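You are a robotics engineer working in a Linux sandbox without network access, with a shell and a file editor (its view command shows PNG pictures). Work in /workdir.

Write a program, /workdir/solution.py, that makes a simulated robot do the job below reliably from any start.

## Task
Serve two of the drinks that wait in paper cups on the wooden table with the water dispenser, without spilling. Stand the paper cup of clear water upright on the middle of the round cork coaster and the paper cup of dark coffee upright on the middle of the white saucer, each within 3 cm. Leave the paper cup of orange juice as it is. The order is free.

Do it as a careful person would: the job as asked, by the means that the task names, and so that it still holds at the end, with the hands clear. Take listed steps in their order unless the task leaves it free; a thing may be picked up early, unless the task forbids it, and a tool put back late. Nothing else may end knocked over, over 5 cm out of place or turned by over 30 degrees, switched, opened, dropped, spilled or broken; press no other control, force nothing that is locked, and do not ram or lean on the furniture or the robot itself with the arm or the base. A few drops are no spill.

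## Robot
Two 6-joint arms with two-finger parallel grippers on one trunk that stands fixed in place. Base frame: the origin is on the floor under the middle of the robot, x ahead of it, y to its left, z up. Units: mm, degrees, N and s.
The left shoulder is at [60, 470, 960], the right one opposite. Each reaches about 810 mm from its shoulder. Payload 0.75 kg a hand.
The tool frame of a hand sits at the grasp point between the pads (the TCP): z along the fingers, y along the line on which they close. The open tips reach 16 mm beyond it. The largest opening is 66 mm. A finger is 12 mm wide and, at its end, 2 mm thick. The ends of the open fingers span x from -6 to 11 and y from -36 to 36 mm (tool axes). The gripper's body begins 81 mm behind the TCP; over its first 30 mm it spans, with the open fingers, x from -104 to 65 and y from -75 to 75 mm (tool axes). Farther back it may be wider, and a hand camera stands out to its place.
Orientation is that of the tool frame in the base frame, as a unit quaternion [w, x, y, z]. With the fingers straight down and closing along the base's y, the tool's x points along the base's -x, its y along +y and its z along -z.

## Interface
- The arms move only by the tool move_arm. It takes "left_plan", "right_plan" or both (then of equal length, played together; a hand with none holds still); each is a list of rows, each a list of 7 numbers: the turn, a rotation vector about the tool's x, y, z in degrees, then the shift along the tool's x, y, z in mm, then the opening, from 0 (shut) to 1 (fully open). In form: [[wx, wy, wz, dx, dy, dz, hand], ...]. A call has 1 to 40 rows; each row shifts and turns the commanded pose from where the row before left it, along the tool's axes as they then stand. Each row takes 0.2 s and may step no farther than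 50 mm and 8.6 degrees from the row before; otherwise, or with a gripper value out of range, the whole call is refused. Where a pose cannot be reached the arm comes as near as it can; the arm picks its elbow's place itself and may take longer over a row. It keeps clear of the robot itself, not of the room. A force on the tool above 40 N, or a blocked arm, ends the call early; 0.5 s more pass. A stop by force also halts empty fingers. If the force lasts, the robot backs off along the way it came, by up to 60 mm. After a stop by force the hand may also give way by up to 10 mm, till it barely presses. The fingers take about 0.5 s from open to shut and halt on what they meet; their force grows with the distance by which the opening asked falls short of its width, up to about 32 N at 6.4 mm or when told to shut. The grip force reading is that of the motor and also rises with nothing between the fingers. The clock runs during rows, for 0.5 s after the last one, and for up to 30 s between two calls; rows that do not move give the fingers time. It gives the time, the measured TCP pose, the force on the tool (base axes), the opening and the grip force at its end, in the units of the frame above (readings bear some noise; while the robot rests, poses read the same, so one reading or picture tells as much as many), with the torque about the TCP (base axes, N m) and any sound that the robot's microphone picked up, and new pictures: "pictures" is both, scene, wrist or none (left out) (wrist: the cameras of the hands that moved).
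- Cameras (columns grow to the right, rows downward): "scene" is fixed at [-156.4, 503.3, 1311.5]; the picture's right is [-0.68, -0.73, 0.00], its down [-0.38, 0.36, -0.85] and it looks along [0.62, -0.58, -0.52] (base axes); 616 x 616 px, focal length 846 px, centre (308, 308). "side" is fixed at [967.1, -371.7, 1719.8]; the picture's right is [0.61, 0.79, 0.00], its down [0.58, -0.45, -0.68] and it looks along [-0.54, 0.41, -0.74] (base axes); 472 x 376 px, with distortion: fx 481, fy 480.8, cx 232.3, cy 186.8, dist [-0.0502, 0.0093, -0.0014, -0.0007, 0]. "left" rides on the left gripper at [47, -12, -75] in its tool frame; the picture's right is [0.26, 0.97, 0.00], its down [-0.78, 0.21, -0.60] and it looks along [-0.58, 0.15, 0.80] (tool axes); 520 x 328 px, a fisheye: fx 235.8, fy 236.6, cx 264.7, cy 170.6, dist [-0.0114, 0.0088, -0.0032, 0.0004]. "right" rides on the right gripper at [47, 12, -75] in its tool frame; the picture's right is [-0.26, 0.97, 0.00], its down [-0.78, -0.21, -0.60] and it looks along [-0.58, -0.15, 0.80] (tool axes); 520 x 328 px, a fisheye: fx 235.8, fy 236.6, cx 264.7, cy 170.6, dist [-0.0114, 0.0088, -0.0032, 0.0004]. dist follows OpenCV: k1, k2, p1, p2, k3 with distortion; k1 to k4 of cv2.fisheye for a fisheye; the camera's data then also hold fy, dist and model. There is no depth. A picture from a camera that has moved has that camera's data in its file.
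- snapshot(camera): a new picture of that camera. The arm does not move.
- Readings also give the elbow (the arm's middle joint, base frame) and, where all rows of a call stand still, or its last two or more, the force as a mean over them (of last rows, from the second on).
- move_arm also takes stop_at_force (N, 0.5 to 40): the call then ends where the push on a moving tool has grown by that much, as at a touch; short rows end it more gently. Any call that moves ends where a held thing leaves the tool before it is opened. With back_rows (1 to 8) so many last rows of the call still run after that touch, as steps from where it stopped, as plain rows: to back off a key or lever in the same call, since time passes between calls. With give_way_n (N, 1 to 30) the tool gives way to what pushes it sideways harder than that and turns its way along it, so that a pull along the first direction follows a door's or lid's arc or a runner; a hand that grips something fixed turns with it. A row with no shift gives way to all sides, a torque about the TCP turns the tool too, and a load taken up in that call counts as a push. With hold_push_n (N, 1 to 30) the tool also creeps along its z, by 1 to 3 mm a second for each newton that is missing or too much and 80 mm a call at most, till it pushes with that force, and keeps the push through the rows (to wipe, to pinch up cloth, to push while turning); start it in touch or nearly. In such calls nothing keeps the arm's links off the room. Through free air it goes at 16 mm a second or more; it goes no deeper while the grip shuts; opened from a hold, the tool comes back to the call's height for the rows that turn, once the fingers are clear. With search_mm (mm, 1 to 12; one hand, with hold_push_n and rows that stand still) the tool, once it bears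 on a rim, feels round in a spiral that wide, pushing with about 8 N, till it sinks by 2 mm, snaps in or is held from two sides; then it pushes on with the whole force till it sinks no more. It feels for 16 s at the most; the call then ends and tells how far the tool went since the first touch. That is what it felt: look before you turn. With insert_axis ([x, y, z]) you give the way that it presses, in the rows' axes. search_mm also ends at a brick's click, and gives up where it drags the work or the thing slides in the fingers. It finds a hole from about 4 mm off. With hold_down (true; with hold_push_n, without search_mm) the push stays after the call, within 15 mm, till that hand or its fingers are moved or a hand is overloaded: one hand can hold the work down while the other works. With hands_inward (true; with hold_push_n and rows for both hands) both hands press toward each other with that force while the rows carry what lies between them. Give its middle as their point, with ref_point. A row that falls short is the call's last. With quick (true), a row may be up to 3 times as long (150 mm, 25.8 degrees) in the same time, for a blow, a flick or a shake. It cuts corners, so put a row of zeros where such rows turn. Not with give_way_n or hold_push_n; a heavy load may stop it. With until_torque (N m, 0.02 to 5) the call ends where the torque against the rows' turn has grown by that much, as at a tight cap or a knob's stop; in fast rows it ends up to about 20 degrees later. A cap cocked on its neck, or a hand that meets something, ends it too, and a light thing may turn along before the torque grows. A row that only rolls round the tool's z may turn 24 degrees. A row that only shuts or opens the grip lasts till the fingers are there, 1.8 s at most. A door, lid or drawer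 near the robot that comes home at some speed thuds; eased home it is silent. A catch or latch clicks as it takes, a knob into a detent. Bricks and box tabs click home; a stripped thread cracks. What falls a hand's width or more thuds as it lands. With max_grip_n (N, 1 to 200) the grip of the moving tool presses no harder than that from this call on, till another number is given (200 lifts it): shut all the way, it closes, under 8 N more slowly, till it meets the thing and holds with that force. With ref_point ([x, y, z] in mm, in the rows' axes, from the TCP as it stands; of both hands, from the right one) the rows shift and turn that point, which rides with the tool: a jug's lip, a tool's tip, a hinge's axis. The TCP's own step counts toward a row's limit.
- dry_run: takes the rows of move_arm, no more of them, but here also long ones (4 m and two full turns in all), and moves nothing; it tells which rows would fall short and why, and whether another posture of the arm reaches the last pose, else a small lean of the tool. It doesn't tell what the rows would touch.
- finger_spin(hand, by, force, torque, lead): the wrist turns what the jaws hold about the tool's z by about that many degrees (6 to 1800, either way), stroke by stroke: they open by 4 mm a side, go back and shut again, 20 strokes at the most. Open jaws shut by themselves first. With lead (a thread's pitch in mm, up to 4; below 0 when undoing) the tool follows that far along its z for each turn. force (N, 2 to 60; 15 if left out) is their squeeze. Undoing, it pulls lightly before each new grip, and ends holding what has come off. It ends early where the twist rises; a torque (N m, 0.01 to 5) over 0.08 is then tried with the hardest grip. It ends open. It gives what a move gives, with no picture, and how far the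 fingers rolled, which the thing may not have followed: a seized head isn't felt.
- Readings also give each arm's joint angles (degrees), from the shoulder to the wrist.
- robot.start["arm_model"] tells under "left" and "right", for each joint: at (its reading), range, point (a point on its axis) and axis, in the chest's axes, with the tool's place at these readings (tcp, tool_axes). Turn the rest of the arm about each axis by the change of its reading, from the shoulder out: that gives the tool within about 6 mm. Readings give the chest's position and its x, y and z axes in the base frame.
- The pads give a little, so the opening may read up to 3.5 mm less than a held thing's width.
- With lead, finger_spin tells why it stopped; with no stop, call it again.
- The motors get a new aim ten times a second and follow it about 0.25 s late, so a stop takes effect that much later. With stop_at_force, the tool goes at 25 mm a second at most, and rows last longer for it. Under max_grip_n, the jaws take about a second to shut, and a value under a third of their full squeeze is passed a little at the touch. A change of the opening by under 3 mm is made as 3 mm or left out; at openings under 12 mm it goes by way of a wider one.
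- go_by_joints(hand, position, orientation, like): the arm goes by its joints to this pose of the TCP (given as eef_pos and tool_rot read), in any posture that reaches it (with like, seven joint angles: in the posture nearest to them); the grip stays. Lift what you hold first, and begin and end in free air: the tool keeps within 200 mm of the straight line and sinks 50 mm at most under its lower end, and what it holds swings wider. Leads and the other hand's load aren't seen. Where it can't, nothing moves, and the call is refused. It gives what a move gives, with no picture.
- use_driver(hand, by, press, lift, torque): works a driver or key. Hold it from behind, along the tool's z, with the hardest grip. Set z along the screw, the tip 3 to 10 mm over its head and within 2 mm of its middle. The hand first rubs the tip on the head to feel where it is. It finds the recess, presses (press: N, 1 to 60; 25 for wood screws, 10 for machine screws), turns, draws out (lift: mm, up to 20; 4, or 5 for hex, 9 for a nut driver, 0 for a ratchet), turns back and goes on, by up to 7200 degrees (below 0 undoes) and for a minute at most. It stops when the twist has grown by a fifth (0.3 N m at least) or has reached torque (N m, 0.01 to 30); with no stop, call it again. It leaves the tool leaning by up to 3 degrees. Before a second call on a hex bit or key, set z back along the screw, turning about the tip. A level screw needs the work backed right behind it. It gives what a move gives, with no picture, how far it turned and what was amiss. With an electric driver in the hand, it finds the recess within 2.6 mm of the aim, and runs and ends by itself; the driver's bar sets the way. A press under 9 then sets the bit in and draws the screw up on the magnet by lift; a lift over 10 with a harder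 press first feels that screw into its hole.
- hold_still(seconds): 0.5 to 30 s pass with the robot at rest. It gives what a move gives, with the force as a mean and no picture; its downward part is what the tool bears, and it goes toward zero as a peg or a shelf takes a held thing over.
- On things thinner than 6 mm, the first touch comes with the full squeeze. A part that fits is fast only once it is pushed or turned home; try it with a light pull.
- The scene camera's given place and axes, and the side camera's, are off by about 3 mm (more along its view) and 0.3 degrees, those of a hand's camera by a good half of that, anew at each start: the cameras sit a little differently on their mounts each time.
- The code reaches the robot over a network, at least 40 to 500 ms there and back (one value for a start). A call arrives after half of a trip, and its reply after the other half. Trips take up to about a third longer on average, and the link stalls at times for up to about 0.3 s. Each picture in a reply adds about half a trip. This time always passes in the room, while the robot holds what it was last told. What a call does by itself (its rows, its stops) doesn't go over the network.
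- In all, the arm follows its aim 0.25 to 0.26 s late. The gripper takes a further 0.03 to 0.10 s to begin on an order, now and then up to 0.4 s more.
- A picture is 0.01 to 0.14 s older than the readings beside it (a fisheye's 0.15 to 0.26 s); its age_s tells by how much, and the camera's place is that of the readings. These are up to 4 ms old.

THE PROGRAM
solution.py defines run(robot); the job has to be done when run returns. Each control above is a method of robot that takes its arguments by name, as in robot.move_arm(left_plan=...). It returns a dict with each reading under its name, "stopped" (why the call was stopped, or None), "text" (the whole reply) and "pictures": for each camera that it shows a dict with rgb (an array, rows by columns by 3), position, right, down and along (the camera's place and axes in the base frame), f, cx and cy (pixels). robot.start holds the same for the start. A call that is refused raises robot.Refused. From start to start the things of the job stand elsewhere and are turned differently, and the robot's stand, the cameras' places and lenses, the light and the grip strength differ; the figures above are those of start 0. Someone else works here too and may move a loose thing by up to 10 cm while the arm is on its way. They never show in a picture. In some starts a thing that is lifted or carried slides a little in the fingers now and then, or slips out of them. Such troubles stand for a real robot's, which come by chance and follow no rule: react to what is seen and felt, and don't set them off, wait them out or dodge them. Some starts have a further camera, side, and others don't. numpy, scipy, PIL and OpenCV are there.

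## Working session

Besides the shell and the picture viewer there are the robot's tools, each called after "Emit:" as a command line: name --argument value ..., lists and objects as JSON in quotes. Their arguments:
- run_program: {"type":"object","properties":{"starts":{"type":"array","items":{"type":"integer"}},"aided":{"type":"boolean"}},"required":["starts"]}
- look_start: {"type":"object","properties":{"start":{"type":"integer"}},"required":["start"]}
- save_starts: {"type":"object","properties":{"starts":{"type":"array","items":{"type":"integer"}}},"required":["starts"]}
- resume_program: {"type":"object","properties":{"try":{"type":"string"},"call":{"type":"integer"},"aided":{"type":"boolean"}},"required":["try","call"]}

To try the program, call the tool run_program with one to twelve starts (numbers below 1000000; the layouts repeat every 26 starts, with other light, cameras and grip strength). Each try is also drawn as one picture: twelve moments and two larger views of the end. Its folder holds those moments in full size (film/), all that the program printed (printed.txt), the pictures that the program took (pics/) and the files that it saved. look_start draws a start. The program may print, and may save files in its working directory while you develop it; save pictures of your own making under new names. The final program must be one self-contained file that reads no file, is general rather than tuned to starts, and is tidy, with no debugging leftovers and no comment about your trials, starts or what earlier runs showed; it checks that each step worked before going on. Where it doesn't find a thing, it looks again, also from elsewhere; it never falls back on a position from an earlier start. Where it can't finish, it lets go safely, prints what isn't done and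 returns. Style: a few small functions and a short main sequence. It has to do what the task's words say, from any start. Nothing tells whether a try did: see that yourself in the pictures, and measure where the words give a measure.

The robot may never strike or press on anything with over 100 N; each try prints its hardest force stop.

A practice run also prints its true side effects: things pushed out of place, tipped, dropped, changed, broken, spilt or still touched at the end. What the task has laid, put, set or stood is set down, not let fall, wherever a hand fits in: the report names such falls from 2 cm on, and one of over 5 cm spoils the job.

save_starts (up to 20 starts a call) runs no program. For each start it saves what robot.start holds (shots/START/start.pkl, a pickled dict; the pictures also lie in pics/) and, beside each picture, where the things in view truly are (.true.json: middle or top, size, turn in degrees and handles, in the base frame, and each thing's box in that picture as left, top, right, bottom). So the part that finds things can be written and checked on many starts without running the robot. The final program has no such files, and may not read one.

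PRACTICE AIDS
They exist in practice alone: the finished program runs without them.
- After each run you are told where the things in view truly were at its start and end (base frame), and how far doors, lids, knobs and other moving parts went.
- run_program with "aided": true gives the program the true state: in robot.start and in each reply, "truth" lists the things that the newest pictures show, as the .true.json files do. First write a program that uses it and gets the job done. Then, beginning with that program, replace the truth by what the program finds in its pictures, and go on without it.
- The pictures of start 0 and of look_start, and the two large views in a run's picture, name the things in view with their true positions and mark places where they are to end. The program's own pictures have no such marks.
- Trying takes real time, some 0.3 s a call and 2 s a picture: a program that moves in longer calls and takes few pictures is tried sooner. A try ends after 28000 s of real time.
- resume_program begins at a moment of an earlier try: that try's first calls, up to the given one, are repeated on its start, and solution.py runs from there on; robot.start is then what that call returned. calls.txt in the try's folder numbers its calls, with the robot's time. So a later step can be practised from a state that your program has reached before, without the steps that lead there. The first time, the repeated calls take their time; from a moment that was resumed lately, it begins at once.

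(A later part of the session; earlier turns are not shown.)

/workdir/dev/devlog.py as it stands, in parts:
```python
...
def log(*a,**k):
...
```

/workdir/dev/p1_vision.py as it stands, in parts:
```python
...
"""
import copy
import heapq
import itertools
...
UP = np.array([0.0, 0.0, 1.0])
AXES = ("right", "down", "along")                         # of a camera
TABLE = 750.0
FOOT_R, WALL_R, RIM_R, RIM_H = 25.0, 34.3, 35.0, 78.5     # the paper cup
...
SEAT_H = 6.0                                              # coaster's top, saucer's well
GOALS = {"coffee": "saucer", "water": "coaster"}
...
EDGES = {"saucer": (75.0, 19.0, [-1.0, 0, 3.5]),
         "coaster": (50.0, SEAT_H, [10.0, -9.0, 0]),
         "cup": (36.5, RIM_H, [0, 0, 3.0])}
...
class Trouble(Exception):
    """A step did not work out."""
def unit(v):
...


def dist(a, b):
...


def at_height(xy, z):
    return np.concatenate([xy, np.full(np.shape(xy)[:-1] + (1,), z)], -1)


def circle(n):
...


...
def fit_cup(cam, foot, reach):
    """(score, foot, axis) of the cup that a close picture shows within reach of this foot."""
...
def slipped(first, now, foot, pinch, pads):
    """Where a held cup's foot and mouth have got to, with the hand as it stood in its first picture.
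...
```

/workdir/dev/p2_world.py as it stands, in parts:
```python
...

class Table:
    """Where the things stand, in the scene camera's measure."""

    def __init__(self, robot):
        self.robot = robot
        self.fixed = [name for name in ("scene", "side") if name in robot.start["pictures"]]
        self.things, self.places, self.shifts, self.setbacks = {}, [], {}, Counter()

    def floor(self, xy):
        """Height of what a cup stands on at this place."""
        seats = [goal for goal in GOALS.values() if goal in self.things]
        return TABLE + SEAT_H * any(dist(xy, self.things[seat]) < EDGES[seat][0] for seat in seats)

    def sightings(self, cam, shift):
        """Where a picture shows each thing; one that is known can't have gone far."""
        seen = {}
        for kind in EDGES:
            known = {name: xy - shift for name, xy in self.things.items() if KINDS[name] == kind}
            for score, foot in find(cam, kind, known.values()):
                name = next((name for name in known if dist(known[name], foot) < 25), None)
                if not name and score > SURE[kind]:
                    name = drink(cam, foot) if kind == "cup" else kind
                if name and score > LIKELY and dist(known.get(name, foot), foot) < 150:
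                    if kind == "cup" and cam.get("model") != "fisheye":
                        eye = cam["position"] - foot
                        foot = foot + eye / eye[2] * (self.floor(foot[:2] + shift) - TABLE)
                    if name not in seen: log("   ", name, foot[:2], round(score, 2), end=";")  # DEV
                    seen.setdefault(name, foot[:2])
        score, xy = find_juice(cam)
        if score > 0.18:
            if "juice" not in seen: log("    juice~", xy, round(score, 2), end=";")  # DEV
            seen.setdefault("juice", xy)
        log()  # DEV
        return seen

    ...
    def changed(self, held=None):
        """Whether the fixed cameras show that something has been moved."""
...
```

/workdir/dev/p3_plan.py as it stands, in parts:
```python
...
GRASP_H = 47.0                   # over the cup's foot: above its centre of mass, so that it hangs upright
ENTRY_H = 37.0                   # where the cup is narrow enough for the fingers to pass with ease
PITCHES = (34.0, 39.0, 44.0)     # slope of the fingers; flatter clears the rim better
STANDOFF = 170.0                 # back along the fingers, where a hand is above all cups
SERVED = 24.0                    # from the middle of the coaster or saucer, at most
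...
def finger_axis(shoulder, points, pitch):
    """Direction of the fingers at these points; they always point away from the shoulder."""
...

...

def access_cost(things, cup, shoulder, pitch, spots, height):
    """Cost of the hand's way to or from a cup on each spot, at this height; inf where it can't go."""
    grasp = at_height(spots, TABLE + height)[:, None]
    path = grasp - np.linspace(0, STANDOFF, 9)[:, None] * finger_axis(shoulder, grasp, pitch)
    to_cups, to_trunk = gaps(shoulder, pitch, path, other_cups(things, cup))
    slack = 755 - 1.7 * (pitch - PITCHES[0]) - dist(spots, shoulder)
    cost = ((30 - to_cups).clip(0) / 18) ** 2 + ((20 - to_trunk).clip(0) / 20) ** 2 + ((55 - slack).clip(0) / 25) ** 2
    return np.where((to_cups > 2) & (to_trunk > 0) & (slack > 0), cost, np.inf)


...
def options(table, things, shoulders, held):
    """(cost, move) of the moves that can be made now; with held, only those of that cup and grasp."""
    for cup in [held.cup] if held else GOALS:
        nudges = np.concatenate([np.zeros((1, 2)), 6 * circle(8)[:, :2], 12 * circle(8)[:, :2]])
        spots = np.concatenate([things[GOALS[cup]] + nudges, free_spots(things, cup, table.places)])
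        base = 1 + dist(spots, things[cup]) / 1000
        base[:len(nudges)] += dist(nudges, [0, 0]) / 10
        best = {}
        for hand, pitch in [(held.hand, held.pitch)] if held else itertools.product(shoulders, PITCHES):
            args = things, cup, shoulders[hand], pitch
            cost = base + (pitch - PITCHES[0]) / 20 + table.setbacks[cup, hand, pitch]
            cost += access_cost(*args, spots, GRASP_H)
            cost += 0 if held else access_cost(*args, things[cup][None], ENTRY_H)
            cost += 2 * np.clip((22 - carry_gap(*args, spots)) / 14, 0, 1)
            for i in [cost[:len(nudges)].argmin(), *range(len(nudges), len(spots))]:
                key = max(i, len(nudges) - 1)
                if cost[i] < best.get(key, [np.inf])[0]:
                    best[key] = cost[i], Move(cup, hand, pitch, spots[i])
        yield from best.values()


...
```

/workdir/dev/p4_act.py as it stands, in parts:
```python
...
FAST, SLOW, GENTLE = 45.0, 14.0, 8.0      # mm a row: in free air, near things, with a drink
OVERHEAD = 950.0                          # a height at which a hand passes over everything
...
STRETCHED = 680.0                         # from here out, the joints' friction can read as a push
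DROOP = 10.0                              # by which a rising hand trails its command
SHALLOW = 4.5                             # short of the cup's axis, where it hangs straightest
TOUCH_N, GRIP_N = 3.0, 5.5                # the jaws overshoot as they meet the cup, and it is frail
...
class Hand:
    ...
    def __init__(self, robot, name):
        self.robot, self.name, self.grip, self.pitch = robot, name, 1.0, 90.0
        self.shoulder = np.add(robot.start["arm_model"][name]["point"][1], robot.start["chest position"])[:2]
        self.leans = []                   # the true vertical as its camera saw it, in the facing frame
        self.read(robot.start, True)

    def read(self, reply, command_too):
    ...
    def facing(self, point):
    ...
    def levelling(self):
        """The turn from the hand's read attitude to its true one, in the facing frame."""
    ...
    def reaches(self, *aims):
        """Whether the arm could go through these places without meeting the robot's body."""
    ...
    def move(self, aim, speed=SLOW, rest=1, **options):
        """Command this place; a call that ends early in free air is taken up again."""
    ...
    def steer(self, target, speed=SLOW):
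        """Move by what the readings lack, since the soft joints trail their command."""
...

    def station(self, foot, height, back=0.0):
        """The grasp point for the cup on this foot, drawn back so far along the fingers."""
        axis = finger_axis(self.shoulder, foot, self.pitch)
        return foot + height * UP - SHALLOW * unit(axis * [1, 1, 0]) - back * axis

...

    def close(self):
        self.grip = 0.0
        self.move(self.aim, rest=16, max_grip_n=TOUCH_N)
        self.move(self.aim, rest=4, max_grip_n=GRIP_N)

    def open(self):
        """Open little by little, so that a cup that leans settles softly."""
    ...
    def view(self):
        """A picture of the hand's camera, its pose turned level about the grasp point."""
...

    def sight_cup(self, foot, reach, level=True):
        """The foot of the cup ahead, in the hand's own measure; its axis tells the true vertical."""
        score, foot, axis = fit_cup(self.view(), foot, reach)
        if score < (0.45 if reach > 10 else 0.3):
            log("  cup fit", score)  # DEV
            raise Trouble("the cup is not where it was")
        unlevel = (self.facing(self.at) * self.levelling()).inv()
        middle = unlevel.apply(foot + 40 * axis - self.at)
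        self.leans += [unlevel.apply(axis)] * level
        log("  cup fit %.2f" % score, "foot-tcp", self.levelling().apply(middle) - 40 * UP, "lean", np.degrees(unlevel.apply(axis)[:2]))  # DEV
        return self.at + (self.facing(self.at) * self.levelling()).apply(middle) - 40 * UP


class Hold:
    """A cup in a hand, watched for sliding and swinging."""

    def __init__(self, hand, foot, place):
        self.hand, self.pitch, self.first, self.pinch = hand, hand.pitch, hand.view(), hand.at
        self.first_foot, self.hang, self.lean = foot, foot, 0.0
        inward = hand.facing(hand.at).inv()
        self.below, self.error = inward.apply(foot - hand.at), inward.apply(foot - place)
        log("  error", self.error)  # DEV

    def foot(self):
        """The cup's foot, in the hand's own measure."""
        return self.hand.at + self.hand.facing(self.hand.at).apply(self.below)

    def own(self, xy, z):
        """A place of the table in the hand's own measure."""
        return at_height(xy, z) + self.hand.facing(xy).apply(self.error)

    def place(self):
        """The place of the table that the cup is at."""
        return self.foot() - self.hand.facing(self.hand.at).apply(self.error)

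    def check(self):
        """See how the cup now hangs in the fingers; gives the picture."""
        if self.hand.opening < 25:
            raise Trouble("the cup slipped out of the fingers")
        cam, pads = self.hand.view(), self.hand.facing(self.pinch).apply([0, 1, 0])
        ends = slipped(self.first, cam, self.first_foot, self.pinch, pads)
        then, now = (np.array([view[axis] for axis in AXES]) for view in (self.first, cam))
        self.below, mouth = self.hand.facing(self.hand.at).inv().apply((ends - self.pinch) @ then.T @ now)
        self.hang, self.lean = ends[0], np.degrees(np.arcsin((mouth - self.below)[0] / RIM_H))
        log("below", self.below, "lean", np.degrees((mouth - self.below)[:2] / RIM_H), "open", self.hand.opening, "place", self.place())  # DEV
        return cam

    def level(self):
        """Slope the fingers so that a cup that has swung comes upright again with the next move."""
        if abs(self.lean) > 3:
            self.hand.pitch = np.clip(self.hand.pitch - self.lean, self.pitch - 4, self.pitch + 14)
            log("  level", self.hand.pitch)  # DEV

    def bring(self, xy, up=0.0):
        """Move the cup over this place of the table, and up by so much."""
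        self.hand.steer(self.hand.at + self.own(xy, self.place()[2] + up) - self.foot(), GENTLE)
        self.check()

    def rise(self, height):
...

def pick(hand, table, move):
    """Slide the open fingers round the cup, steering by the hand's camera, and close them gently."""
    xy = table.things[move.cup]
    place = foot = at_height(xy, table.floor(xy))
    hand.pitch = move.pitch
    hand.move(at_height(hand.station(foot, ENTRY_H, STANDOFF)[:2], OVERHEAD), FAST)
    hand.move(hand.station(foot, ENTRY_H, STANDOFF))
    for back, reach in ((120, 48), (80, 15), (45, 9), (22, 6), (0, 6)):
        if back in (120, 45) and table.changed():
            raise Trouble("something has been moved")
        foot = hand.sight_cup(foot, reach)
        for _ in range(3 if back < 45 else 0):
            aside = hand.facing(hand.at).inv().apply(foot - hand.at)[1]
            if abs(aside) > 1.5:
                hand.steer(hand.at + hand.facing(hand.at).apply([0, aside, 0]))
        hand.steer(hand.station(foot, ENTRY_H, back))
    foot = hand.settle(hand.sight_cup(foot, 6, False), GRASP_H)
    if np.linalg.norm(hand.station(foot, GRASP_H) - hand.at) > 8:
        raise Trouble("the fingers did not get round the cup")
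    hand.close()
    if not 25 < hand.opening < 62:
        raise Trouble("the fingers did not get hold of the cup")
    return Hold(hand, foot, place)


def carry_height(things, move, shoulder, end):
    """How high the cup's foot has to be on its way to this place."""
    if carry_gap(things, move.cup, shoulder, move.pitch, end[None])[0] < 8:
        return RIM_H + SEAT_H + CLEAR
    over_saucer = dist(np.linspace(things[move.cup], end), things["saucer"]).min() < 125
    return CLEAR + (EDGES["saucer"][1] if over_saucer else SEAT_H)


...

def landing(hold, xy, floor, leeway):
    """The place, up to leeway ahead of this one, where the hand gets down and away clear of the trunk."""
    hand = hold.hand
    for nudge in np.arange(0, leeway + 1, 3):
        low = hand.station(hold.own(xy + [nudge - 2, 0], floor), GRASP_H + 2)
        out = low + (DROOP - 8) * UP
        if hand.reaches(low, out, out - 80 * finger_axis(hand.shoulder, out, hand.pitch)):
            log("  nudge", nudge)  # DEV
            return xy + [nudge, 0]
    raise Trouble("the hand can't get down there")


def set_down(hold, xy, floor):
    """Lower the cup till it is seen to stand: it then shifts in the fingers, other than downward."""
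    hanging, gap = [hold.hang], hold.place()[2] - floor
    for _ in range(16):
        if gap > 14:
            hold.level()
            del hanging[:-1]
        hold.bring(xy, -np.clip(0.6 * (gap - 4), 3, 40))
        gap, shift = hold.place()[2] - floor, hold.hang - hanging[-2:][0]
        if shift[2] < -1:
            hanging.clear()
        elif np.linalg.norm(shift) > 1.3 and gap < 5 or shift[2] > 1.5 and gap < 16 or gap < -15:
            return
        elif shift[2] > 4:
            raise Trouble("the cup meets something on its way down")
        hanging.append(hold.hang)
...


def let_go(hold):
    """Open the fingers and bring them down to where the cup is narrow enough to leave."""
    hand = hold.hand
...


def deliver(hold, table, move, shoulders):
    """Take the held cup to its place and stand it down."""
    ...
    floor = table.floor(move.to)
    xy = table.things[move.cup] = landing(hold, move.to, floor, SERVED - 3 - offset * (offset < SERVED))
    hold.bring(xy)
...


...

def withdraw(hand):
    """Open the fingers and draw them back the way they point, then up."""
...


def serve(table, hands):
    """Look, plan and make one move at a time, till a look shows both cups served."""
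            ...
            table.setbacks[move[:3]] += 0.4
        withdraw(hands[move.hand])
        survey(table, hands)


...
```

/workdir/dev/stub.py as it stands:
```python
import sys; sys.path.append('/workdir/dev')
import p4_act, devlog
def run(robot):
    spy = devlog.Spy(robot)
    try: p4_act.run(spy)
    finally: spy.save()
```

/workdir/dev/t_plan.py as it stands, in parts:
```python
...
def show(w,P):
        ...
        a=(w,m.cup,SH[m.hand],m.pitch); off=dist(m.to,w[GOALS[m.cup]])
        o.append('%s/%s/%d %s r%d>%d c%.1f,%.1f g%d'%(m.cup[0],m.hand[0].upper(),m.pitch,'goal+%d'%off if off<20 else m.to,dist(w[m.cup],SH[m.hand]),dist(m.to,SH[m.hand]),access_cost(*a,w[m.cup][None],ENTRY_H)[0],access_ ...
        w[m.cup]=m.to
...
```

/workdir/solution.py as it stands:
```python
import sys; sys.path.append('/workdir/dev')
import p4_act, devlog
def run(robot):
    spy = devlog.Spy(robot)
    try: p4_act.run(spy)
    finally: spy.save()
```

```bash
cd /workdir/dev && python - <<'E'
p=open('p3_plan.py').read()
p=p.replace('''def access_cost(things, cup, shoulder, pitch, spots, height):
    """Cost of the hand's way to or from a cup on each spot, at this height; inf where it can't go."""
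    grasp = at_height(spots, TABLE + height)[:, None]
''','''def access_cost(things, cup, shoulder, pitch, spots):
    """Cost of bringing the hand to a cup on each spot and away again; inf where it can't."""
    grasp = at_height(spots, TABLE + ENTRY_H)[:, None]
''').replace("access_cost(*args, spots, GRASP_H)","access_cost(*args, spots)").replace("things[cup][None], ENTRY_H)","things[cup][None])")
p=p.replace('''            cost = base + (pitch - PITCHES[0]) / 20 + table.setbacks[cup, hand, pitch]
            cost += access_cost(*args, spots)
''','''            cost = base + access_cost(*args, spots) + (pitch - PITCHES[0]) / 20 + table.setbacks[cup, hand, pitch]
''')
p=p.replace("ENTRY_H = 37.0                   # where the cup is narrow enough for the fingers to pass with ease","ENTRY_H = 37.0                   # open fingers come and go down here; higher up they would wedge")
open('p3_plan.py','w').write(p)
t=open('t_plan.py').read()
t=t.replace(",ENTRY_H)[0]",")[0]").replace(",GRASP_H)[0]",")[0]")
open('t_plan.py','w').write(t)

p=open('p4_act.py').read()
p=p.replace('''DROOP = 10.0                              # by which a rising hand trails its command
''','')
p=p.replace('''        self.read(robot.start, True)
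''','''        self.foot = None                  # of the cup at hand, in the hand's own measure
        self.read(robot.start, True)
''')
old=p[p.index("    def station(self"):p.index("    def close(self)")]
p=p.replace(old,'')
old=p[p.index("    def sight_cup(self"):p.index("class Hold")]
p=p.replace(old,'''    def sight_cup(self, reach, level=False):
        """Find the cup at hand anew, within reach of where it was; its axis tells the true vertical."""
        score, foot, axis = fit_cup(self.view(), self.foot, reach)
        if score < (0.45 if reach > 10 else 0.3):
            log("  cup fit", score)  # DEV
            raise Trouble("the cup is not where it was")
        unlevel = (self.facing(self.at) * self.levelling()).inv()
        middle = unlevel.apply(foot + 40 * axis - self.at)
        self.leans += [unlevel.apply(axis)] * level
        log("  cup fit %.2f" % score, "foot-tcp", self.levelling().apply(middle) - 40 * UP, "lean", np.degrees(unlevel.apply(axis)[:2]))  # DEV
        self.foot = self.at + (self.facing(self.at) * self.levelling()).apply(middle) - 40 * UP

    def station(self, height, back=0.0, foot=None):
        """The grasp point at this height on the cup, drawn back so far along the fingers."""
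        foot = self.foot if foot is None else foot
        axis = finger_axis(self.shoulder, foot, self.pitch)
        return foot + height * UP - SHALLOW * unit(axis * [1, 1, 0]) - back * axis

    def thread(self, back):
        """Centre the open fingers on the cup where they are near it, and slide them to this far back."""
        for _ in range(3 if back < 45 else 0):
            aside = self.facing(self.at).inv().apply(self.foot - self.at)[1]
            if abs(aside) > 1.5:
                self.steer(self.at + self.facing(self.at).apply([0, aside, 0]))
        self.steer(self.station(ENTRY_H, back))


''')
old=p[p.index("class Hold"):p.index("    def level(self")]
p=p.replace(old,'''class Hold:
    """A cup in a hand, watched for sliding and swinging."""

    def __init__(self, hand, place):
        self.hand, self.pitch, self.first, self.pinch = hand, hand.pitch, hand.view(), hand.at
        self.first_foot, self.hang, self.lean = hand.foot, hand.foot, 0.0
        self.error = hand.facing(hand.at).inv().apply(hand.foot - place)
        log("  error", self.error)  # DEV

    def own(self, xy, z):
        """A place of the table in the hand's own measure."""
        return at_height(xy, z) + self.hand.facing(xy).apply(self.error)

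    def place(self):
        """The place of the table that the cup's foot is at."""
        return self.hand.foot - self.hand.facing(self.hand.at).apply(self.error)

    def check(self):
        """See how the cup now hangs in the fingers; gives the picture."""
        hand = self.hand
        if hand.opening < 25:
            hand.foot = None
            raise Trouble("the cup slipped out of the fingers")
        cam = hand.view()
        ends = slipped(self.first, cam, self.first_foot, self.pinch, hand.facing(self.pinch).apply([0, 1, 0]))
        then, now = (np.array([view[axis] for axis in AXES]) for view in (self.first, cam))
        hand.foot, mouth = hand.at + (ends - self.pinch) @ then.T @ now
        self.hang, self.lean = ends[0], np.degrees(hand.facing(hand.at).inv().apply(mouth - hand.foot)[0] / RIM_H)
        log("lean %.1f" % self.lean, "open", hand.opening, "place", self.place())  # DEV
        return cam

''')
p=p.replace('''        self.hand.steer(self.hand.at + self.own(xy, self.place()[2] + up) - self.foot(), GENTLE)
        self.check()
''','''        try:
            self.hand.steer(self.hand.at + self.own(xy, self.place()[2] + up) - self.hand.foot, GENTLE)
        finally:
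            self.check()
''')
old=p[p.index("def pick(hand"):p.index("def carry_height")]
p=p.replace(old,'''def pick(hand, table, move):
    """Slide the open fingers round the cup, steering by the hand's camera, and close them gently."""
    xy = table.things[move.cup]
    place = hand.foot = at_height(xy, table.floor(xy))
    hand.pitch = move.pitch
    hand.move(at_height(hand.station(ENTRY_H, STANDOFF)[:2], OVERHEAD), FAST)
    hand.move(hand.station(ENTRY_H, STANDOFF))
    for back, reach in ((120, 48), (80, 15), (45, 9), (22, 6), (0, 6)):
        if back in (120, 45) and table.changed():
            raise Trouble("something has been moved")
        hand.sight_cup(reach, level=True)
        hand.thread(back)
    for steers in (0, 4, 4):
        for _ in range(steers):
            if np.linalg.norm(hand.station(GRASP_H) - hand.at) > 2:
                hand.steer(hand.station(GRASP_H), GENTLE)
        hand.sight_cup(6)
    log("  grasp rel", hand.facing(hand.at).inv().apply(hand.at - hand.foot))  # DEV
    if np.linalg.norm(hand.station(GRASP_H) - hand.at) > 8:
        raise Trouble("the fingers did not get round the cup")
    hand.close()
    if not 25 < hand.opening < 62:
        raise Trouble("the fingers did not get hold of the cup")
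    return Hold(hand, place)


''')
old=p[p.index("        low = hand.station(hold.own"):p.index('''            log("  nudge"''')]
p=p.replace(old,'''        foot = hold.own(xy + [nudge - 2, 0], floor)
        if hand.reaches(*(hand.station(ENTRY_H, back, foot) for back in (0, 80))):
''')
old=p[p.index("def let_go"):p.index("def deliver")]
p=p.replace(old,'')
p=p.replace("            let_go(hold)\n","").replace("    let_go(hold)\n","")
old=p[p.index("def withdraw"):p.index("def serve")]
p=p.replace(old,'''def withdraw(hand, pitch):
    """Open the fingers and draw them off the cup the way they came, then up."""
    hand.open()
    hand.pitch = pitch
    if hand.foot is not None and dist(hand.at, hand.foot) < 35:
        hand.steer(hand.station(ENTRY_H + 5), GENTLE)
        for back in (0, 14, 30, 55, 55, 55):
            with contextlib.suppress(Trouble):
                hand.sight_cup(9)
            if dist(hand.at, hand.foot) < 35:
                hand.thread(back)
        if dist(hand.at, hand.foot) < 35:
            raise Trouble(f"the {hand.name} hand can't get clear of the cup")
    back = max(0.0, STANDOFF - (hand.at[2] - TABLE - ENTRY_H) / np.sin(np.radians(pitch)))
    hand.move(hand.aim - back * finger_axis(hand.shoulder, hand.aim, pitch))
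    hand.move(at_height(hand.aim[:2], OVERHEAD), FAST)


''')
p=p.replace("withdraw(hands[move.hand])","withdraw(hands[move.hand], move.pitch)")
open('p4_act.py','w').write(p)
v=open('p1_vision.py').read()
v=v.replace("import copy\n","import contextlib\nimport copy\n")
open('p1_vision.py','w').write(v)
E
python -c "import p4_act"; grep -n "foot()\|below\|DROOP" p4_act.py; python t_plan.py | sed -n '1p;7p;21p;24p'
```

```text
0 0.1s c/L/44 goal+0 r460>400 c0.0,0.0 g93 | w/L/39 goal+0 r622>634 c0.0,0.2 g72
6 14.0s 
20 0.7s c/L/39 goal+0 r506>417 c0.0,0.0 g70 | w/L/34 [550.  40.] r618>651 c0.0,0.0 g66 | w/R/34 goal+0 r707>626 c0.1,0.0 g123
23 0.1s c/L/34 goal+0 r473>430 c0.0,0.0 g142 | w/L/39 goal+0 r670>671 c0.0,0.0 g71
```

Emit:
run_program --starts '[41,26,36,32]' --aided true

```text
start 41: the program ran to its end; ended at 356 s after 263 calls; force stops 0; side effects: none; picture: runs/025_start41/film.png
truly, at the start (base frame, mm): paper cup middle [593.0, 69.0, 790.0], turned 83.0 degrees; coaster top [488.0, -42.0, 756.0], turned 150.0 degrees; paper cup middle [481.0, 202.0, 790.0], turned 145.0 degrees; saucer top [381.0, 67.0, 756.0], turned 46.0 degrees; coaster middle [488.0, -42.0, 753.0], turned 150.0 degrees; saucer middle [381.0, 67.0, 760.0], turned 46.0 degrees; paper cup middle [619.0, 436.0, 790.0], turned -45.0 degrees; hot tap lever middle [798.0, -29.0, 913.0], turned to -0.0 degrees (shut 0.0, open 13.0)
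truly, at the end (base frame, mm): paper cup middle [487.0, -50.0, 796.0], turned 73.0 degrees; coaster top [488.0, -42.0, 756.0], turned 150.0 degrees; paper cup middle [385.0, 58.0, 796.0], turned 118.0 degrees; saucer top [381.0, 67.0, 756.0], turned 45.0 degrees; paper cup middle [619.0, 436.0, 790.0], turned -45.0 degrees; saucer middle [381.0, 67.0, 760.0], turned 45.0 degrees; coaster middle [488.0, -42.0, 753.0], turned 150.0 degrees
truly, parts that move: hot tap lever turns from 0 (shut) to 13 (open) degrees: -0 at the start, -0 to -0 on the way, -0 at the end; cold tap lever turns from 0 (shut) to 13 (open) degrees: -0 at the start, -0 to -0 on the way, -0 at the end
The coffee is on the saucer.
The water is on the coaster.

start 26: the program ran to its end; ended at 271 s after 170 calls; force stops 0; side effects: none; picture: runs/025_start26/film.png
truly, at the start (base frame, mm): paper cup middle [543.0, 78.0, 790.0], turned -113.0 degrees; coaster top [471.0, -14.0, 756.0], turned 127.0 degrees; paper cup middle [441.0, 211.0, 790.0], turned 52.0 degrees; saucer top [302.0, 151.0, 756.0], turned -45.0 degrees; paper cup middle [556.0, 448.0, 790.0], turned -45.0 degrees; coaster middle [471.0, -14.0, 753.0], turned 127.0 degrees; saucer middle [302.0, 151.0, 760.0], turned -45.0 degrees
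truly, at the end (base frame, mm): paper cup middle [478.0, -13.0, 796.0], turned -126.0 degrees; coaster top [470.0, -13.0, 756.0], turned 127.0 degrees; paper cup middle [302.0, 150.0, 796.0], turned 32.0 degrees; saucer top [302.0, 151.0, 756.0], turned -45.0 degrees; saucer middle [302.0, 151.0, 760.0], turned -45.0 degrees
truly, parts that move: hot tap lever turns from 0 (shut) to 13 (open) degrees: -0 at the start, -0 to -0 on the way, -0 at the end; cold tap lever turns from 0 (shut) to 13 (open) degrees: -0 at the start, -0 to -0 on the way, -0 at the end
The coffee is on the saucer.
The water is on the coaster.

start 36: the program ran to its end; ended at 309 s after 249 calls; force stops 0; side effects: none; picture: runs/025_start36/film.png
truly, at the start (base frame, mm): paper cup middle [592.0, 128.0, 790.0], turned -155.0 degrees; coaster top [512.0, -7.0, 756.0], turned -23.0 degrees; paper cup middle [525.0, 255.0, 790.0], turned -177.0 degrees; saucer top [420.0, 148.0, 756.0], turned 132.0 degrees; saucer middle [420.0, 148.0, 760.0], turned 132.0 degrees; coaster middle [512.0, -7.0, 753.0], turned -23.0 degrees; paper cup middle [656.0, 419.0, 790.0], turned -45.0 degrees
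truly, at the end (base frame, mm): paper cup middle [516.0, -6.0, 796.0], turned -169.0 degrees; coaster top [511.0, -6.0, 756.0], turned -23.0 degrees; paper cup middle [425.0, 149.0, 796.0], turned 170.0 degrees; saucer top [420.0, 149.0, 756.0], turned 132.0 degrees; paper cup middle [656.0, 419.0, 790.0], turned -45.0 degrees; saucer middle [420.0, 149.0, 760.0], turned 132.0 degrees
truly, parts that move: hot tap lever turns from 0 (shut) to 13 (open) degrees: -0 at the start, -0 to -0 on the way, -0 at the end; cold tap lever turns from 0 (shut) to 13 (open) degrees: -0 at the start, -0 to -0 on the way, -0 at the end
The coffee is on the saucer.
The water is on the coaster.

start 32: the program ran to its end; ended at 6 s after 7 calls; force stops 0; side effects: none; picture: runs/025_start32/film.png
truly, at the start (base frame, mm): paper cup middle [475.0, 75.0, 790.0], turned -3.0 degrees; coaster top [376.0, 4.0, 756.0], turned 51.0 degrees; paper cup middle [398.0, 183.0, 790.0], turned 86.0 degrees; saucer top [267.0, 115.0, 756.0], turned -45.0 degrees; coaster middle [376.0, 4.0, 753.0], turned 51.0 degrees; saucer middle [267.0, 115.0, 760.0], turned -45.0 degrees; paper cup middle [521.0, 412.0, 790.0], turned -45.0 degrees; hot tap lever middle [763.0, -65.0, 913.0], turned to -0.0 degrees (shut 0.0, open 13.0)
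truly, at the end (base frame, mm): paper cup middle [475.0, 75.0, 790.0], turned -3.0 degrees; coaster top [376.0, 4.0, 756.0], turned 51.0 degrees; paper cup middle [398.0, 183.0, 790.0], turned 86.0 degrees; saucer top [267.0, 115.0, 756.0], turned -45.0 degrees; paper cup middle [521.0, 412.0, 790.0], turned -45.0 degrees; saucer middle [267.0, 115.0, 760.0], turned -45.0 degrees
truly, parts that move: hot tap lever turns from 0 (shut) to 13 (open) degrees: -0 at the start, -0 to -0 on the way, -0 at the end
The coffee is not on the saucer.
The water is not on the coaster.
```

```bash
cd /workdir; cat > dev/t_exit.py <<'E'
"""For each hold: the true tilt along the way, the touch-down, and the way out (back, aside, height)."""
import sys,re
for d in sys.argv[1:]:
    L=[re.sub(' +',' ',l.rstrip()).replace('[ ','[') for l in open(d+'/log.txt')]; st=None; print('==',d); tr=None
    def flush():
        if st: print(' grasp',g,'slide %.0f'%sl,'tilt max',max(T,default=0),'lev',lev,'| down',' '.join(dn[-4:]),'| out',' '.join(out),'| moved',mv[0],mv[-1])
    for l in L+['PLAN']:
        m=re.search(r'TRUE.*?paper cup \[([\d.-]+), ([\d.-]+), ([\d.]+)\] tilt (\d+)',l)
        if m: tr=[int(float(x)) for x in m.groups()]
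        if 'grasp rel' in l: st='hold'; g=l[l.index('['):]; T=[]; dn=[]; out=[]; lev=[]; mv=[None]; sl=0
        elif l.startswith('PLAN'): flush(); st=None
        elif st:
            if m and st=='hold': T.append(tr[3])
            if m and st=='out' and abs(tr[0]-mv[0][0])+abs(tr[1]-mv[0][1])<40: mv.append(tr)
            k=re.search(r'slide ([\d.-]+).* lean ([\d.-]+) .*place \[\S+ \S+ ([\d.]+)',l)
            if k: dn.append('%d/%d(%.0f/%.0f)'%(tr[2]-790,tr[3],float(k[3])-750,float(k[2]))); sl=min(sl,float(k[1])); mv=[tr]
            k=re.search(r' level ([\d.]+)',l)
            if k: lev.append(round(float(k[1])))
            k=re.search(r'open ([\d.]+) [\d.]+ F',l)
            if k and dn and float(k[1])>60: st='out'
            k=re.search(r'foot-tcp \[(\S+) (\S+) ([\d.-]+)',l)
            if k and st=='out': out.append('%.0f,%.0f,%.0f'%(float(k[1]),float(k[2]),-float(k[3])))
            if 'short' in l or 'stopped' in l or 'heard' in l: out.append('!'+l[l.index('j456')+18:][:90])
E
python dev/t_exit.py runs/025_start{41,26,36} runs/024_*
```

```text
== runs/025_start41
 grasp [-5.6 -0.2 46.3] slide -8 tilt max 5 lev [40] | down 0/0(0/1) 0/1(0/1) 0/0(0/2) 0/0(0/2) | out 4,-4,41 10,2,37 18,0,31 28,0,55 52,-1,69 52,-1,69 | moved [538, 257, 790, 0] [538, 257, 790, 0]
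 grasp [-4.5 -0.2 47.6] slide -14 tilt max 14 lev [48] | down 7/1(3/0) 6/1(3/0) 6/1(3/1) 6/0(3/1) | out 3,-5,40 4,2,39 21,-2,20 38,3,62 39,3,62 38,3,62 | moved [485, -51, 796, 0] [487, -50, 796, 0]
 grasp [-3.9 -0.4 47.9] slide -9 tilt max 6 lev [42, 46] | down 7/1(6/3) 6/1(6/3) 6/0(6/2) 6/0(6/1) | out 4,-4,42 6,1,38 22,0,28 28,1,55 53,-1,69 53,-1,69 | moved [386, 58, 796, 0] [385, 58, 796, 0]
== runs/025_start26
 grasp [-3.2 0.9 47.1] slide -7 tilt max 3 lev [47] | down 6/1(6/1) 6/0(6/0) 6/0(6/-0) 6/0(6/0) | out 4,2,38 4,-0,36 22,-1,43 19,-2,52 48,-0,80 48,-0,80 | moved [302, 150, 796, 0] [303, 151, 796, 0]
 grasp [-4.8 0.4 47.6] slide -13 tilt max 18 lev [53, 53] | down 9/4(7/-2) 10/4(8/-2) 7/4(5/-2) 7/2(6/-2) | out 4,2,43 5,-2,36 19,2,25 34,-0,63 44,-2,68 44,-2,68 | moved [477, -12, 797, 2] [477, -12, 797, 2]
== runs/025_start36
 grasp [-6.2 -0.2 48.1] slide -0 tilt max 1 lev [] | down 2/1(2/-1) 0/0(0/-0) 0/0(0/0) 0/0(-0/1) | out 6,1,43 6,-1,35 16,-3,29 28,1,56 50,-2,67 50,-2,67 | moved [573, 300, 790, 0] [573, 299, 790, 0]
 grasp [-6.4 -2.4 46.9] slide -6 tilt max 6 lev [39] | down 8/2(7/-0) 8/2(7/-1) 7/2(6/-1) 6/0(6/0) | out 1,-2,45 4,-3,40 23,-1,18 32,-1,59 47,-2,64 47,-2,64 | moved [514, -8, 796, 0] [516, -6, 796, 0]
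 grasp [-5. -0.7 45.7] slide 0 tilt max 2 lev [37] | down 7/1(6/0) 6/1(6/-0) 6/0(6/-1) 6/0(6/-2) | out 3,-1,42 5,-1,37 21,-1,28 28,-1,56 52,-2,70 52,-2,70 | moved [425, 149, 796, 0] [425, 149, 796, 0]
== runs/024_start26
 grasp [-8. 2.2 42.3] slide 0 tilt max 0 lev [] | down  | out  | moved None None
 grasp [-6.6 -3.2 43. ] slide 0 tilt max 83 lev [] | down  | out  | moved None None
== runs/024_start32
 grasp [-6.4 -3.2 45.5] slide 0 tilt max 0 lev [] | down  | out  | moved None None
 grasp [-5.8 -0.2 44.2] slide 0 tilt max 83 lev [] | down  | out  | moved None None
== runs/024_start36
 grasp [-3.9 -1. 44.3] slide 0 tilt max 0 lev [] | down  | out  | moved None None
 grasp [-8.6 -4.5 40.9] slide 0 tilt max 2 lev [] | down  | out  | moved None None
 grasp [-6. -1.4 45.7] slide 0 tilt max 111 lev [] | down  | out  | moved None None
== runs/024_start41
 grasp [-6.3 -0.9 44.5] slide 0 tilt max 83 lev [] | down  | out  | moved None None
== runs/024_start43
 grasp [-8.4 -0.5 41.2] slide 0 tilt max 0 lev [] | down  | out  | moved None None
 grasp [-6.2 1.6 38.2] slide 0 tilt max 0 lev [] | down  | out  | moved None None
 grasp [-5.2 -1.4 39.8] slide 0 tilt max 0 lev [] | down  | out  | moved None None
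```

```bash
cd /workdir/dev && python - <<'E'
w=open('p2_world.py').read()
old=w[w.index("    def floor(self"):w.index("    def sightings")]
w=w.replace(old,'').replace("self.floor(foot[:2] + shift)","floor(self.things, foot[:2] + shift)")
w=w.replace('''class Table:''','''def floor(things, spots):
    """Height of what a cup stands on at each spot."""
    seated = [dist(spots, things[goal]) < EDGES[goal][0] for goal in GOALS.values() if goal in things]
    return TABLE + SEAT_H * np.any(seated, axis=0)


class Table:''')
open('p2_world.py','w').write(w)
v=open('p1_vision.py').read()
v=v.replace("return np.concatenate([xy, np.full(np.shape(xy)[:-1] + (1,), z)], -1)","return np.concatenate([xy, np.full(np.shape(xy)[:-1], z)[..., None]], -1)")
open('p1_vision.py','w').write(v)
p=open('p3_plan.py').read()
p=p.replace("at_height(spots, TABLE + ENTRY_H)","at_height(spots, floor(things, spots) + ENTRY_H)")
open('p3_plan.py','w').write(p)
p=open('p4_act.py').read()
p=p.replace("table.floor(","floor(table.things, ")
p=p.replace("def landing(hold, xy, floor, leeway)","def landing(hold, xy, ground, leeway)").replace("[nudge - 2, 0], floor)","[nudge - 2, 0], ground)")
p=p.replace("def set_down(hold, xy, floor)","def set_down(hold, xy, ground)").replace("hold.place()[2] - floor","hold.place()[2] - ground")
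p=p.replace("    floor = floor(","    ground = floor(").replace("move.to, floor, SERVED","move.to, ground, SERVED").replace("set_down(hold, xy, floor)","set_down(hold, xy, ground)")
p=p.replace("def thread(self, back):","def thread(self, back, lead=0.0):").replace("self.steer(self.station(ENTRY_H, back))","self.steer(self.station(ENTRY_H + lead, back))")
old=p[p.index("def withdraw"):p.index("    back = max(0.0")]
p=p.replace(old,'''def back_off(hand):
    """Draw the open fingers off the cup the way they came, low down and watching that it stays."""
    hand.steer(hand.station(ENTRY_H + 5), GENTLE)
    for back, lead in ((0, 0), (14, DROOP), (30, 0), *[(55, 0)] * 4):
        with contextlib.suppress(Trouble):
            hand.sight_cup(9)
        if dist(hand.at, hand.foot) > CLEARED:
            return
        hand.thread(back, lead)
    raise Trouble(f"the {hand.name} hand can't get clear of the cup")


def withdraw(hand, pitch):
    """Let go and take the hand away, back along its fingers and then up."""
    hand.open()
    hand.pitch = pitch
    if hand.foot is not None and dist(hand.at, hand.foot) < CLEARED:
        back_off(hand)
''')
p=p.replace('''SHALLOW = 4.5 ''','''DROOP = 10.0                              # by which a hand sinks when it starts back up
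CLEARED = 36.0                            # from a cup's axis, where the fingers are past its rim
SHALLOW = 4.5 ''')
open('p4_act.py','w').write(p)
E
grep -n "floor" p4_act.py; python t_plan.py
```

```text
225:    place = hand.foot = at_height(xy, floor(table.things, xy))
326:    ground = floor(table.things, move.to)
343:                set_down(hold, hold.place()[:2], floor(table.things, hold.place()))
0 0.1s c/L/39 goal+0 r460>400 c0.0,0.2 g93 | w/L/39 goal+0 r622>634 c0.0,0.0 g72
1 0.1s w/R/34 goal+0 r690>579 c0.0,0.0 g96 | c/L/34 goal+0 r503>503 c0.0,0.0 g81
2 0.2s w/R/34 goal+0 r655>485 c0.0,0.0 g190 | c/L/34 goal+0 r541>459 c0.0,0.0 g79
3 0.2s c/L/34 goal+0 r526>477 c0.0,0.0 g102 | w/L/39 goal+0 r677>714 c0.0,0.8 g73
4 6.4s c/L/34 [530. 240.] r572>523 c0.0,0.0 g61 | w/L/39 goal+0 r685>630 c0.1,0.0 g47 | c/L/34 goal+0 r523>484 c0.0,0.0 g72
5 0.1s c/L/34 goal+0 r554>464 c0.0,0.0 g71 | w/L/44 goal+0 r684>678 c0.0,0.0 g68
6 5.5s w/R/34 goal+0 r685>569 c0.0,0.0 g48 | c/L/44 goal+12 r443>417 c0.0,0.7 g70
7 0.1s w/R/34 goal+0 r658>531 c0.0,0.0 g161 | c/L/34 goal+0 r513>545 c0.0,0.0 g99
8 0.1s c/L/34 goal+0 r495>466 c0.0,0.0 g91 | w/R/34 goal+0 r707>578 c0.1,0.0 g81
9 0.1s c/L/34 goal+0 r568>467 c0.0,0.0 g87 | w/L/39 goal+0 r699>680 c0.1,0.3 g61
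10 1.0s c/L/34 [570. 300.] r512>537 c0.0,0.0 g61 | w/L/34 goal+0 r632>657 c0.3,0.0 g31 | c/L/34 goal+0 r537>482 c0.0,0.0 g61
11 12.5s c/L/34 goal+0 r500>444 c0.0,0.0 g126 | w/L/44 [550.  20.] r671>665 c0.0,0.0 g75 | w/R/34 goal+0 r692>672 c0.0,0.0 g107
12 2.7s w/L/44 [570.  40.] r688>667 c0.1,0.0 g43 | c/L/34 goal+0 r538>521 c0.0,0.0 g71 | w/R/34 goal+0 r721>637 c0.7,0.0 g30
13 2.5s c/L/34 goal+0 r534>441 c0.0,0.0 g88 | w/L/39 [570.  20.] r658>680 c0.0,0.0 g81 | w/R/34 goal+0 r707>638 c0.1,0.0 g122
14 0.1s c/L/34 goal+0 r481>500 c0.0,0.0 g99 | w/R/34 goal+0 r705>553 c0.0,0.0 g53
15 3.2s c/L/34 [510. 240.] r499>505 c0.0,0.0 g99 | w/L/39 goal+0 r667>667 c0.1,0.0 g47 | c/L/34 goal+0 r505>515 c0.0,0.0 g78
16 1.7s c/L/34 goal+0 r529>467 c0.0,0.0 g113 | w/L/34 [570.  20.] r696>680 c0.0,0.0 g93 | w/R/34 goal+0 r707>649 c0.1,0.0 g114
17 0.9s c/L/34 goal+0 r520>450 c0.0,0.0 g86 | w/L/34 [550.  40.] r667>651 c0.0,0.0 g65 | w/R/34 goal+0 r707>608 c0.1,0.0 g92
18 0.2s w/R/34 goal+0 r695>543 c0.0,0.0 g89 | c/L/34 goal+0 r518>474 c0.0,0.1 g125
19 0.2s w/L/44 goal+0 r631>667 c0.5,0.0 g41 | c/L/34 goal+0 r472>482 c0.0,0.0 g112
20 1.1s c/L/34 goal+0 r506>417 c0.0,0.2 g70 | w/L/34 [550.  40.] r618>651 c0.0,0.0 g66 | w/R/34 goal+0 r707>626 c0.1,0.0 g123
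21 0.2s w/R/34 goal+0 r700>535 c0.0,0.0 g184 | c/L/34 goal+0 r506>510 c0.0,0.0 g51
22 0.2s c/L/34 goal+0 r552>478 c0.0,0.0 g61 | w/L/44 goal+0 r669>691 c0.0,0.2 g64
23 0.2s c/L/34 goal+0 r473>430 c0.0,0.0 g142 | w/L/39 goal+0 r670>671 c0.0,0.0 g71
24 0.1s w/L/34 goal+0 r695>700 c0.0,0.0 g69 | c/L/34 goal+0 r512>512 c0.0,0.0 g119
25 0.2s w/R/34 goal+0 r698>541 c0.0,0.0 g142 | c/L/39 goal+0 r493>460 c0.0,0.0 g112
```

```bash
cd /workdir/dev && python - <<'E'
p=open('p3_plan.py').read()
p=p.replace("(to_trunk > 0)","(to_trunk > -8)")
p=p.replace("nudges = np.concatenate([np.zeros((1, 2)), 6 * circle(8)[:, :2], 12 * circle(8)[:, :2]])","nudges = np.concatenate([r * circle(8)[:, :2] for r in (0, 6, 12, 17)])")
open('p3_plan.py','w').write(p)
E
python t_plan.py | sed -n '1p;4p;7p'; cp stub.py ../solution.py
```

```text
0 0.2s c/L/39 goal+0 r460>400 c0.0,0.2 g93 | w/L/39 goal+0 r622>634 c0.0,0.0 g72
3 0.2s c/L/34 goal+0 r526>477 c0.0,0.0 g102 | w/L/39 goal+0 r677>714 c0.0,0.8 g73
6 7.7s w/R/34 goal+0 r685>569 c0.0,0.0 g48 | c/L/44 goal+6 r443>413 c0.0,1.2 g72
```

Emit:
run_program --starts '[32,58,43,29,31,45]' --aided true

```text
start 32: the program ran to its end; ended at 222 s after 184 calls; force stops 0; side effects: none; picture: runs/026_start32/film.png
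truly, at the start (base frame, mm): paper cup middle [475.0, 75.0, 790.0], turned -3.0 degrees; coaster top [376.0, 4.0, 756.0], turned 51.0 degrees; paper cup middle [398.0, 183.0, 790.0], turned 86.0 degrees; saucer top [267.0, 115.0, 756.0], turned -45.0 degrees; coaster middle [376.0, 4.0, 753.0], turned 51.0 degrees; saucer middle [267.0, 115.0, 760.0], turned -45.0 degrees; paper cup middle [521.0, 412.0, 790.0], turned -45.0 degrees; hot tap lever middle [763.0, -65.0, 913.0], turned to -0.0 degrees (shut 0.0, open 13.0)
truly, at the end (base frame, mm): paper cup middle [373.0, 6.0, 796.0], turned 2.0 degrees; coaster top [376.0, 4.0, 756.0], turned 51.0 degrees; paper cup middle [405.0, 184.0, 790.0], turned 87.0 degrees; saucer top [267.0, 115.0, 756.0], turned -45.0 degrees; paper cup middle [521.0, 412.0, 790.0], turned -45.0 degrees; saucer middle [267.0, 115.0, 760.0], turned -45.0 degrees
truly, parts that move: hot tap lever turns from 0 (shut) to 13 (open) degrees: -0 at the start, -0 to -0 on the way, -0 at the end; cold tap lever turns from 0 (shut) to 13 (open) degrees: -0 at the start, -0 to -0 on the way, -0 at the end
Moving the coffee: the hand can't get down there.
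The coffee is not on the saucer.
The water is on the coaster.

start 58: the program ran to its end; ended at 564 s after 361 calls; force stops 0; side effects: none; picture: runs/026_start58/film.png
truly, at the start (base frame, mm): paper cup middle [475.0, 75.0, 790.0], turned -3.0 degrees; coaster top [376.0, 4.0, 756.0], turned 51.0 degrees; paper cup middle [398.0, 183.0, 790.0], turned 86.0 degrees; saucer top [267.0, 115.0, 756.0], turned -45.0 degrees; coaster middle [376.0, 4.0, 753.0], turned 51.0 degrees; saucer middle [267.0, 115.0, 760.0], turned -45.0 degrees; paper cup middle [521.0, 412.0, 790.0], turned -45.0 degrees; hot tap lever middle [763.0, -65.0, 913.0], turned to -0.0 degrees (shut 0.0, open 13.0)
truly, at the end (base frame, mm): paper cup middle [372.0, 9.0, 796.0], turned 1.0 degrees; coaster top [377.0, 6.0, 756.0], turned 51.0 degrees; paper cup middle [403.0, 167.0, 790.0], turned 79.0 degrees; saucer top [267.0, 115.0, 756.0], turned -45.0 degrees; paper cup middle [521.0, 412.0, 790.0], turned -45.0 degrees; saucer middle [267.0, 115.0, 760.0], turned -45.0 degrees
truly, parts that move: hot tap lever turns from 0 (shut) to 13 (open) degrees: -0 at the start, -0 to -0 on the way, -0 at the end; cold tap lever turns from 0 (shut) to 13 (open) degrees: -0 at the start, -0 to -0 on the way, -0 at the end
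Moving the coffee: the hand can't get down there.
Moving the coffee: the hand can't get down there.
Moving the coffee: the hand can't get down there.
The coffee is not on the saucer.
The water is on the coaster.

start 43: the program ran to its end; ended at 404 s after 279 calls; force stops 0; side effects: none; picture: runs/026_start43/film.png
truly, at the start (base frame, mm): paper cup middle [584.0, 57.0, 790.0], turned 10.0 degrees; coaster top [543.0, -100.0, 756.0], turned 120.0 degrees; paper cup middle [503.0, 196.0, 790.0], turned -172.0 degrees; saucer top [338.0, 115.0, 756.0], turned -45.0 degrees; saucer middle [338.0, 115.0, 760.0], turned -45.0 degrees; coaster middle [543.0, -100.0, 753.0], turned 120.0 degrees; paper cup middle [593.0, 412.0, 790.0], turned -45.0 degrees
truly, at the end (base frame, mm): paper cup middle [548.0, -99.0, 796.0], turned -1.0 degrees; coaster top [543.0, -100.0, 756.0], turned 120.0 degrees; paper cup middle [338.0, 114.0, 796.0], turned 166.0 degrees; saucer top [338.0, 115.0, 756.0], turned -45.0 degrees; paper cup middle [593.0, 412.0, 790.0], turned -45.0 degrees; saucer middle [338.0, 115.0, 760.0], turned -45.0 degrees; coaster middle [543.0, -100.0, 753.0], turned 120.0 degrees
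truly, parts that move: hot tap lever turns from 0 (shut) to 13 (open) degrees: -0 at the start, -0 to -0 on the way, -0 at the end; cold tap lever turns from 0 (shut) to 13 (open) degrees: -0 at the start, -0 to -0 on the way, -0 at the end
Moving the coffee: the fingers did not get round the cup.
The coffee is on the saucer.
The water is on the coaster.

start 29: the program ran to its end; ended at 248 s after 172 calls; force stops 0; side effects: none; picture: runs/026_start29/film.png
truly, at the start (base frame, mm): paper cup middle [606.0, 69.0, 790.0], turned 9.0 degrees; coaster top [532.0, -66.0, 756.0], turned 131.0 degrees; paper cup middle [531.0, 236.0, 790.0], turned 159.0 degrees; saucer top [356.0, 96.0, 756.0], turned -31.0 degrees; saucer middle [356.0, 96.0, 760.0], turned -31.0 degrees; coaster middle [532.0, -66.0, 753.0], turned 131.0 degrees; paper cup middle [640.0, 456.0, 790.0], turned -45.0 degrees
truly, at the end (base frame, mm): paper cup middle [531.0, -67.0, 796.0], turned -3.0 degrees; coaster top [532.0, -66.0, 756.0], turned 131.0 degrees; paper cup middle [356.0, 100.0, 796.0], turned 135.0 degrees; saucer top [356.0, 96.0, 756.0], turned -31.0 degrees; paper cup middle [640.0, 456.0, 790.0], turned -45.0 degrees; saucer middle [356.0, 96.0, 760.0], turned -31.0 degrees; coaster middle [532.0, -66.0, 753.0], turned 131.0 degrees
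truly, parts that move: hot tap lever turns from 0 (shut) to 13 (open) degrees: -0 at the start, -0 to -0 on the way, -0 at the end; cold tap lever turns from 0 (shut) to 13 (open) degrees: -0 at the start, -0 to -0 on the way, -0 at the end; dispenser power switch turns from -12 (shut) to 12 (open) degrees: -12 at the start, -12 to -12 on the way, -12 at the end
The coffee is on the saucer.
The water is on the coaster.

start 31: the program ran to its end; ended at 279 s after 163 calls; force stops 0; side effects: none; picture: runs/026_start31/film.png
truly, at the start (base frame, mm): paper cup middle [601.0, 51.0, 790.0], turned -66.0 degrees; coaster top [493.0, -52.0, 756.0], turned -136.0 degrees; paper cup middle [533.0, 180.0, 790.0], turned 159.0 degrees; saucer top [348.0, 105.0, 756.0], turned -45.0 degrees; coaster middle [493.0, -52.0, 753.0], turned -136.0 degrees; saucer middle [348.0, 105.0, 760.0], turned -45.0 degrees; paper cup middle [602.0, 402.0, 790.0], turned -45.0 degrees
truly, at the end (base frame, mm): paper cup middle [496.0, -56.0, 796.0], turned -81.0 degrees; coaster top [493.0, -51.0, 756.0], turned -136.0 degrees; paper cup middle [352.0, 97.0, 796.0], turned 139.0 degrees; saucer top [348.0, 105.0, 756.0], turned -45.0 degrees; paper cup middle [602.0, 402.0, 790.0], turned -45.0 degrees; saucer middle [348.0, 105.0, 760.0], turned -45.0 degrees; coaster middle [493.0, -51.0, 753.0], turned -136.0 degrees
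truly, parts that move: hot tap lever turns from 0 (shut) to 13 (open) degrees: -0 at the start, -0 to -0 on the way, -0 at the end; cold tap lever turns from 0 (shut) to 13 (open) degrees: -0 at the start, -0 to -0 on the way, -0 at the end
The coffee is on the saucer.
The water is on the coaster.

start 45: the program ran to its end; ended at 212 s after 157 calls; force stops 0; side effects: none; picture: runs/026_start45/film.png
truly, at the start (base frame, mm): paper cup middle [581.0, 113.0, 790.0], turned 72.0 degrees; coaster top [513.0, -20.0, 756.0], turned -68.0 degrees; paper cup middle [486.0, 265.0, 790.0], turned -106.0 degrees; saucer top [402.0, 130.0, 756.0], turned -46.0 degrees; saucer middle [402.0, 130.0, 760.0], turned -46.0 degrees; coaster middle [513.0, -20.0, 753.0], turned -68.0 degrees; paper cup middle [626.0, 443.0, 790.0], turned -45.0 degrees
truly, at the end (base frame, mm): paper cup middle [517.0, -21.0, 796.0], turned 59.0 degrees; coaster top [513.0, -21.0, 756.0], turned -68.0 degrees; paper cup middle [402.0, 131.0, 796.0], turned -123.0 degrees; saucer top [402.0, 130.0, 756.0], turned -46.0 degrees; paper cup middle [626.0, 443.0, 790.0], turned -45.0 degrees; saucer middle [402.0, 130.0, 760.0], turned -46.0 degrees
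truly, parts that move: hot tap lever turns from 0 (shut) to 13 (open) degrees: -0 at the start, -0 to -0 on the way, -0 at the end; cold tap lever turns from 0 (shut) to 13 (open) degrees: -0 at the start, -0 to -0 on the way, -0 at the end
The coffee is on the saucer.
The water is on the coaster.
```

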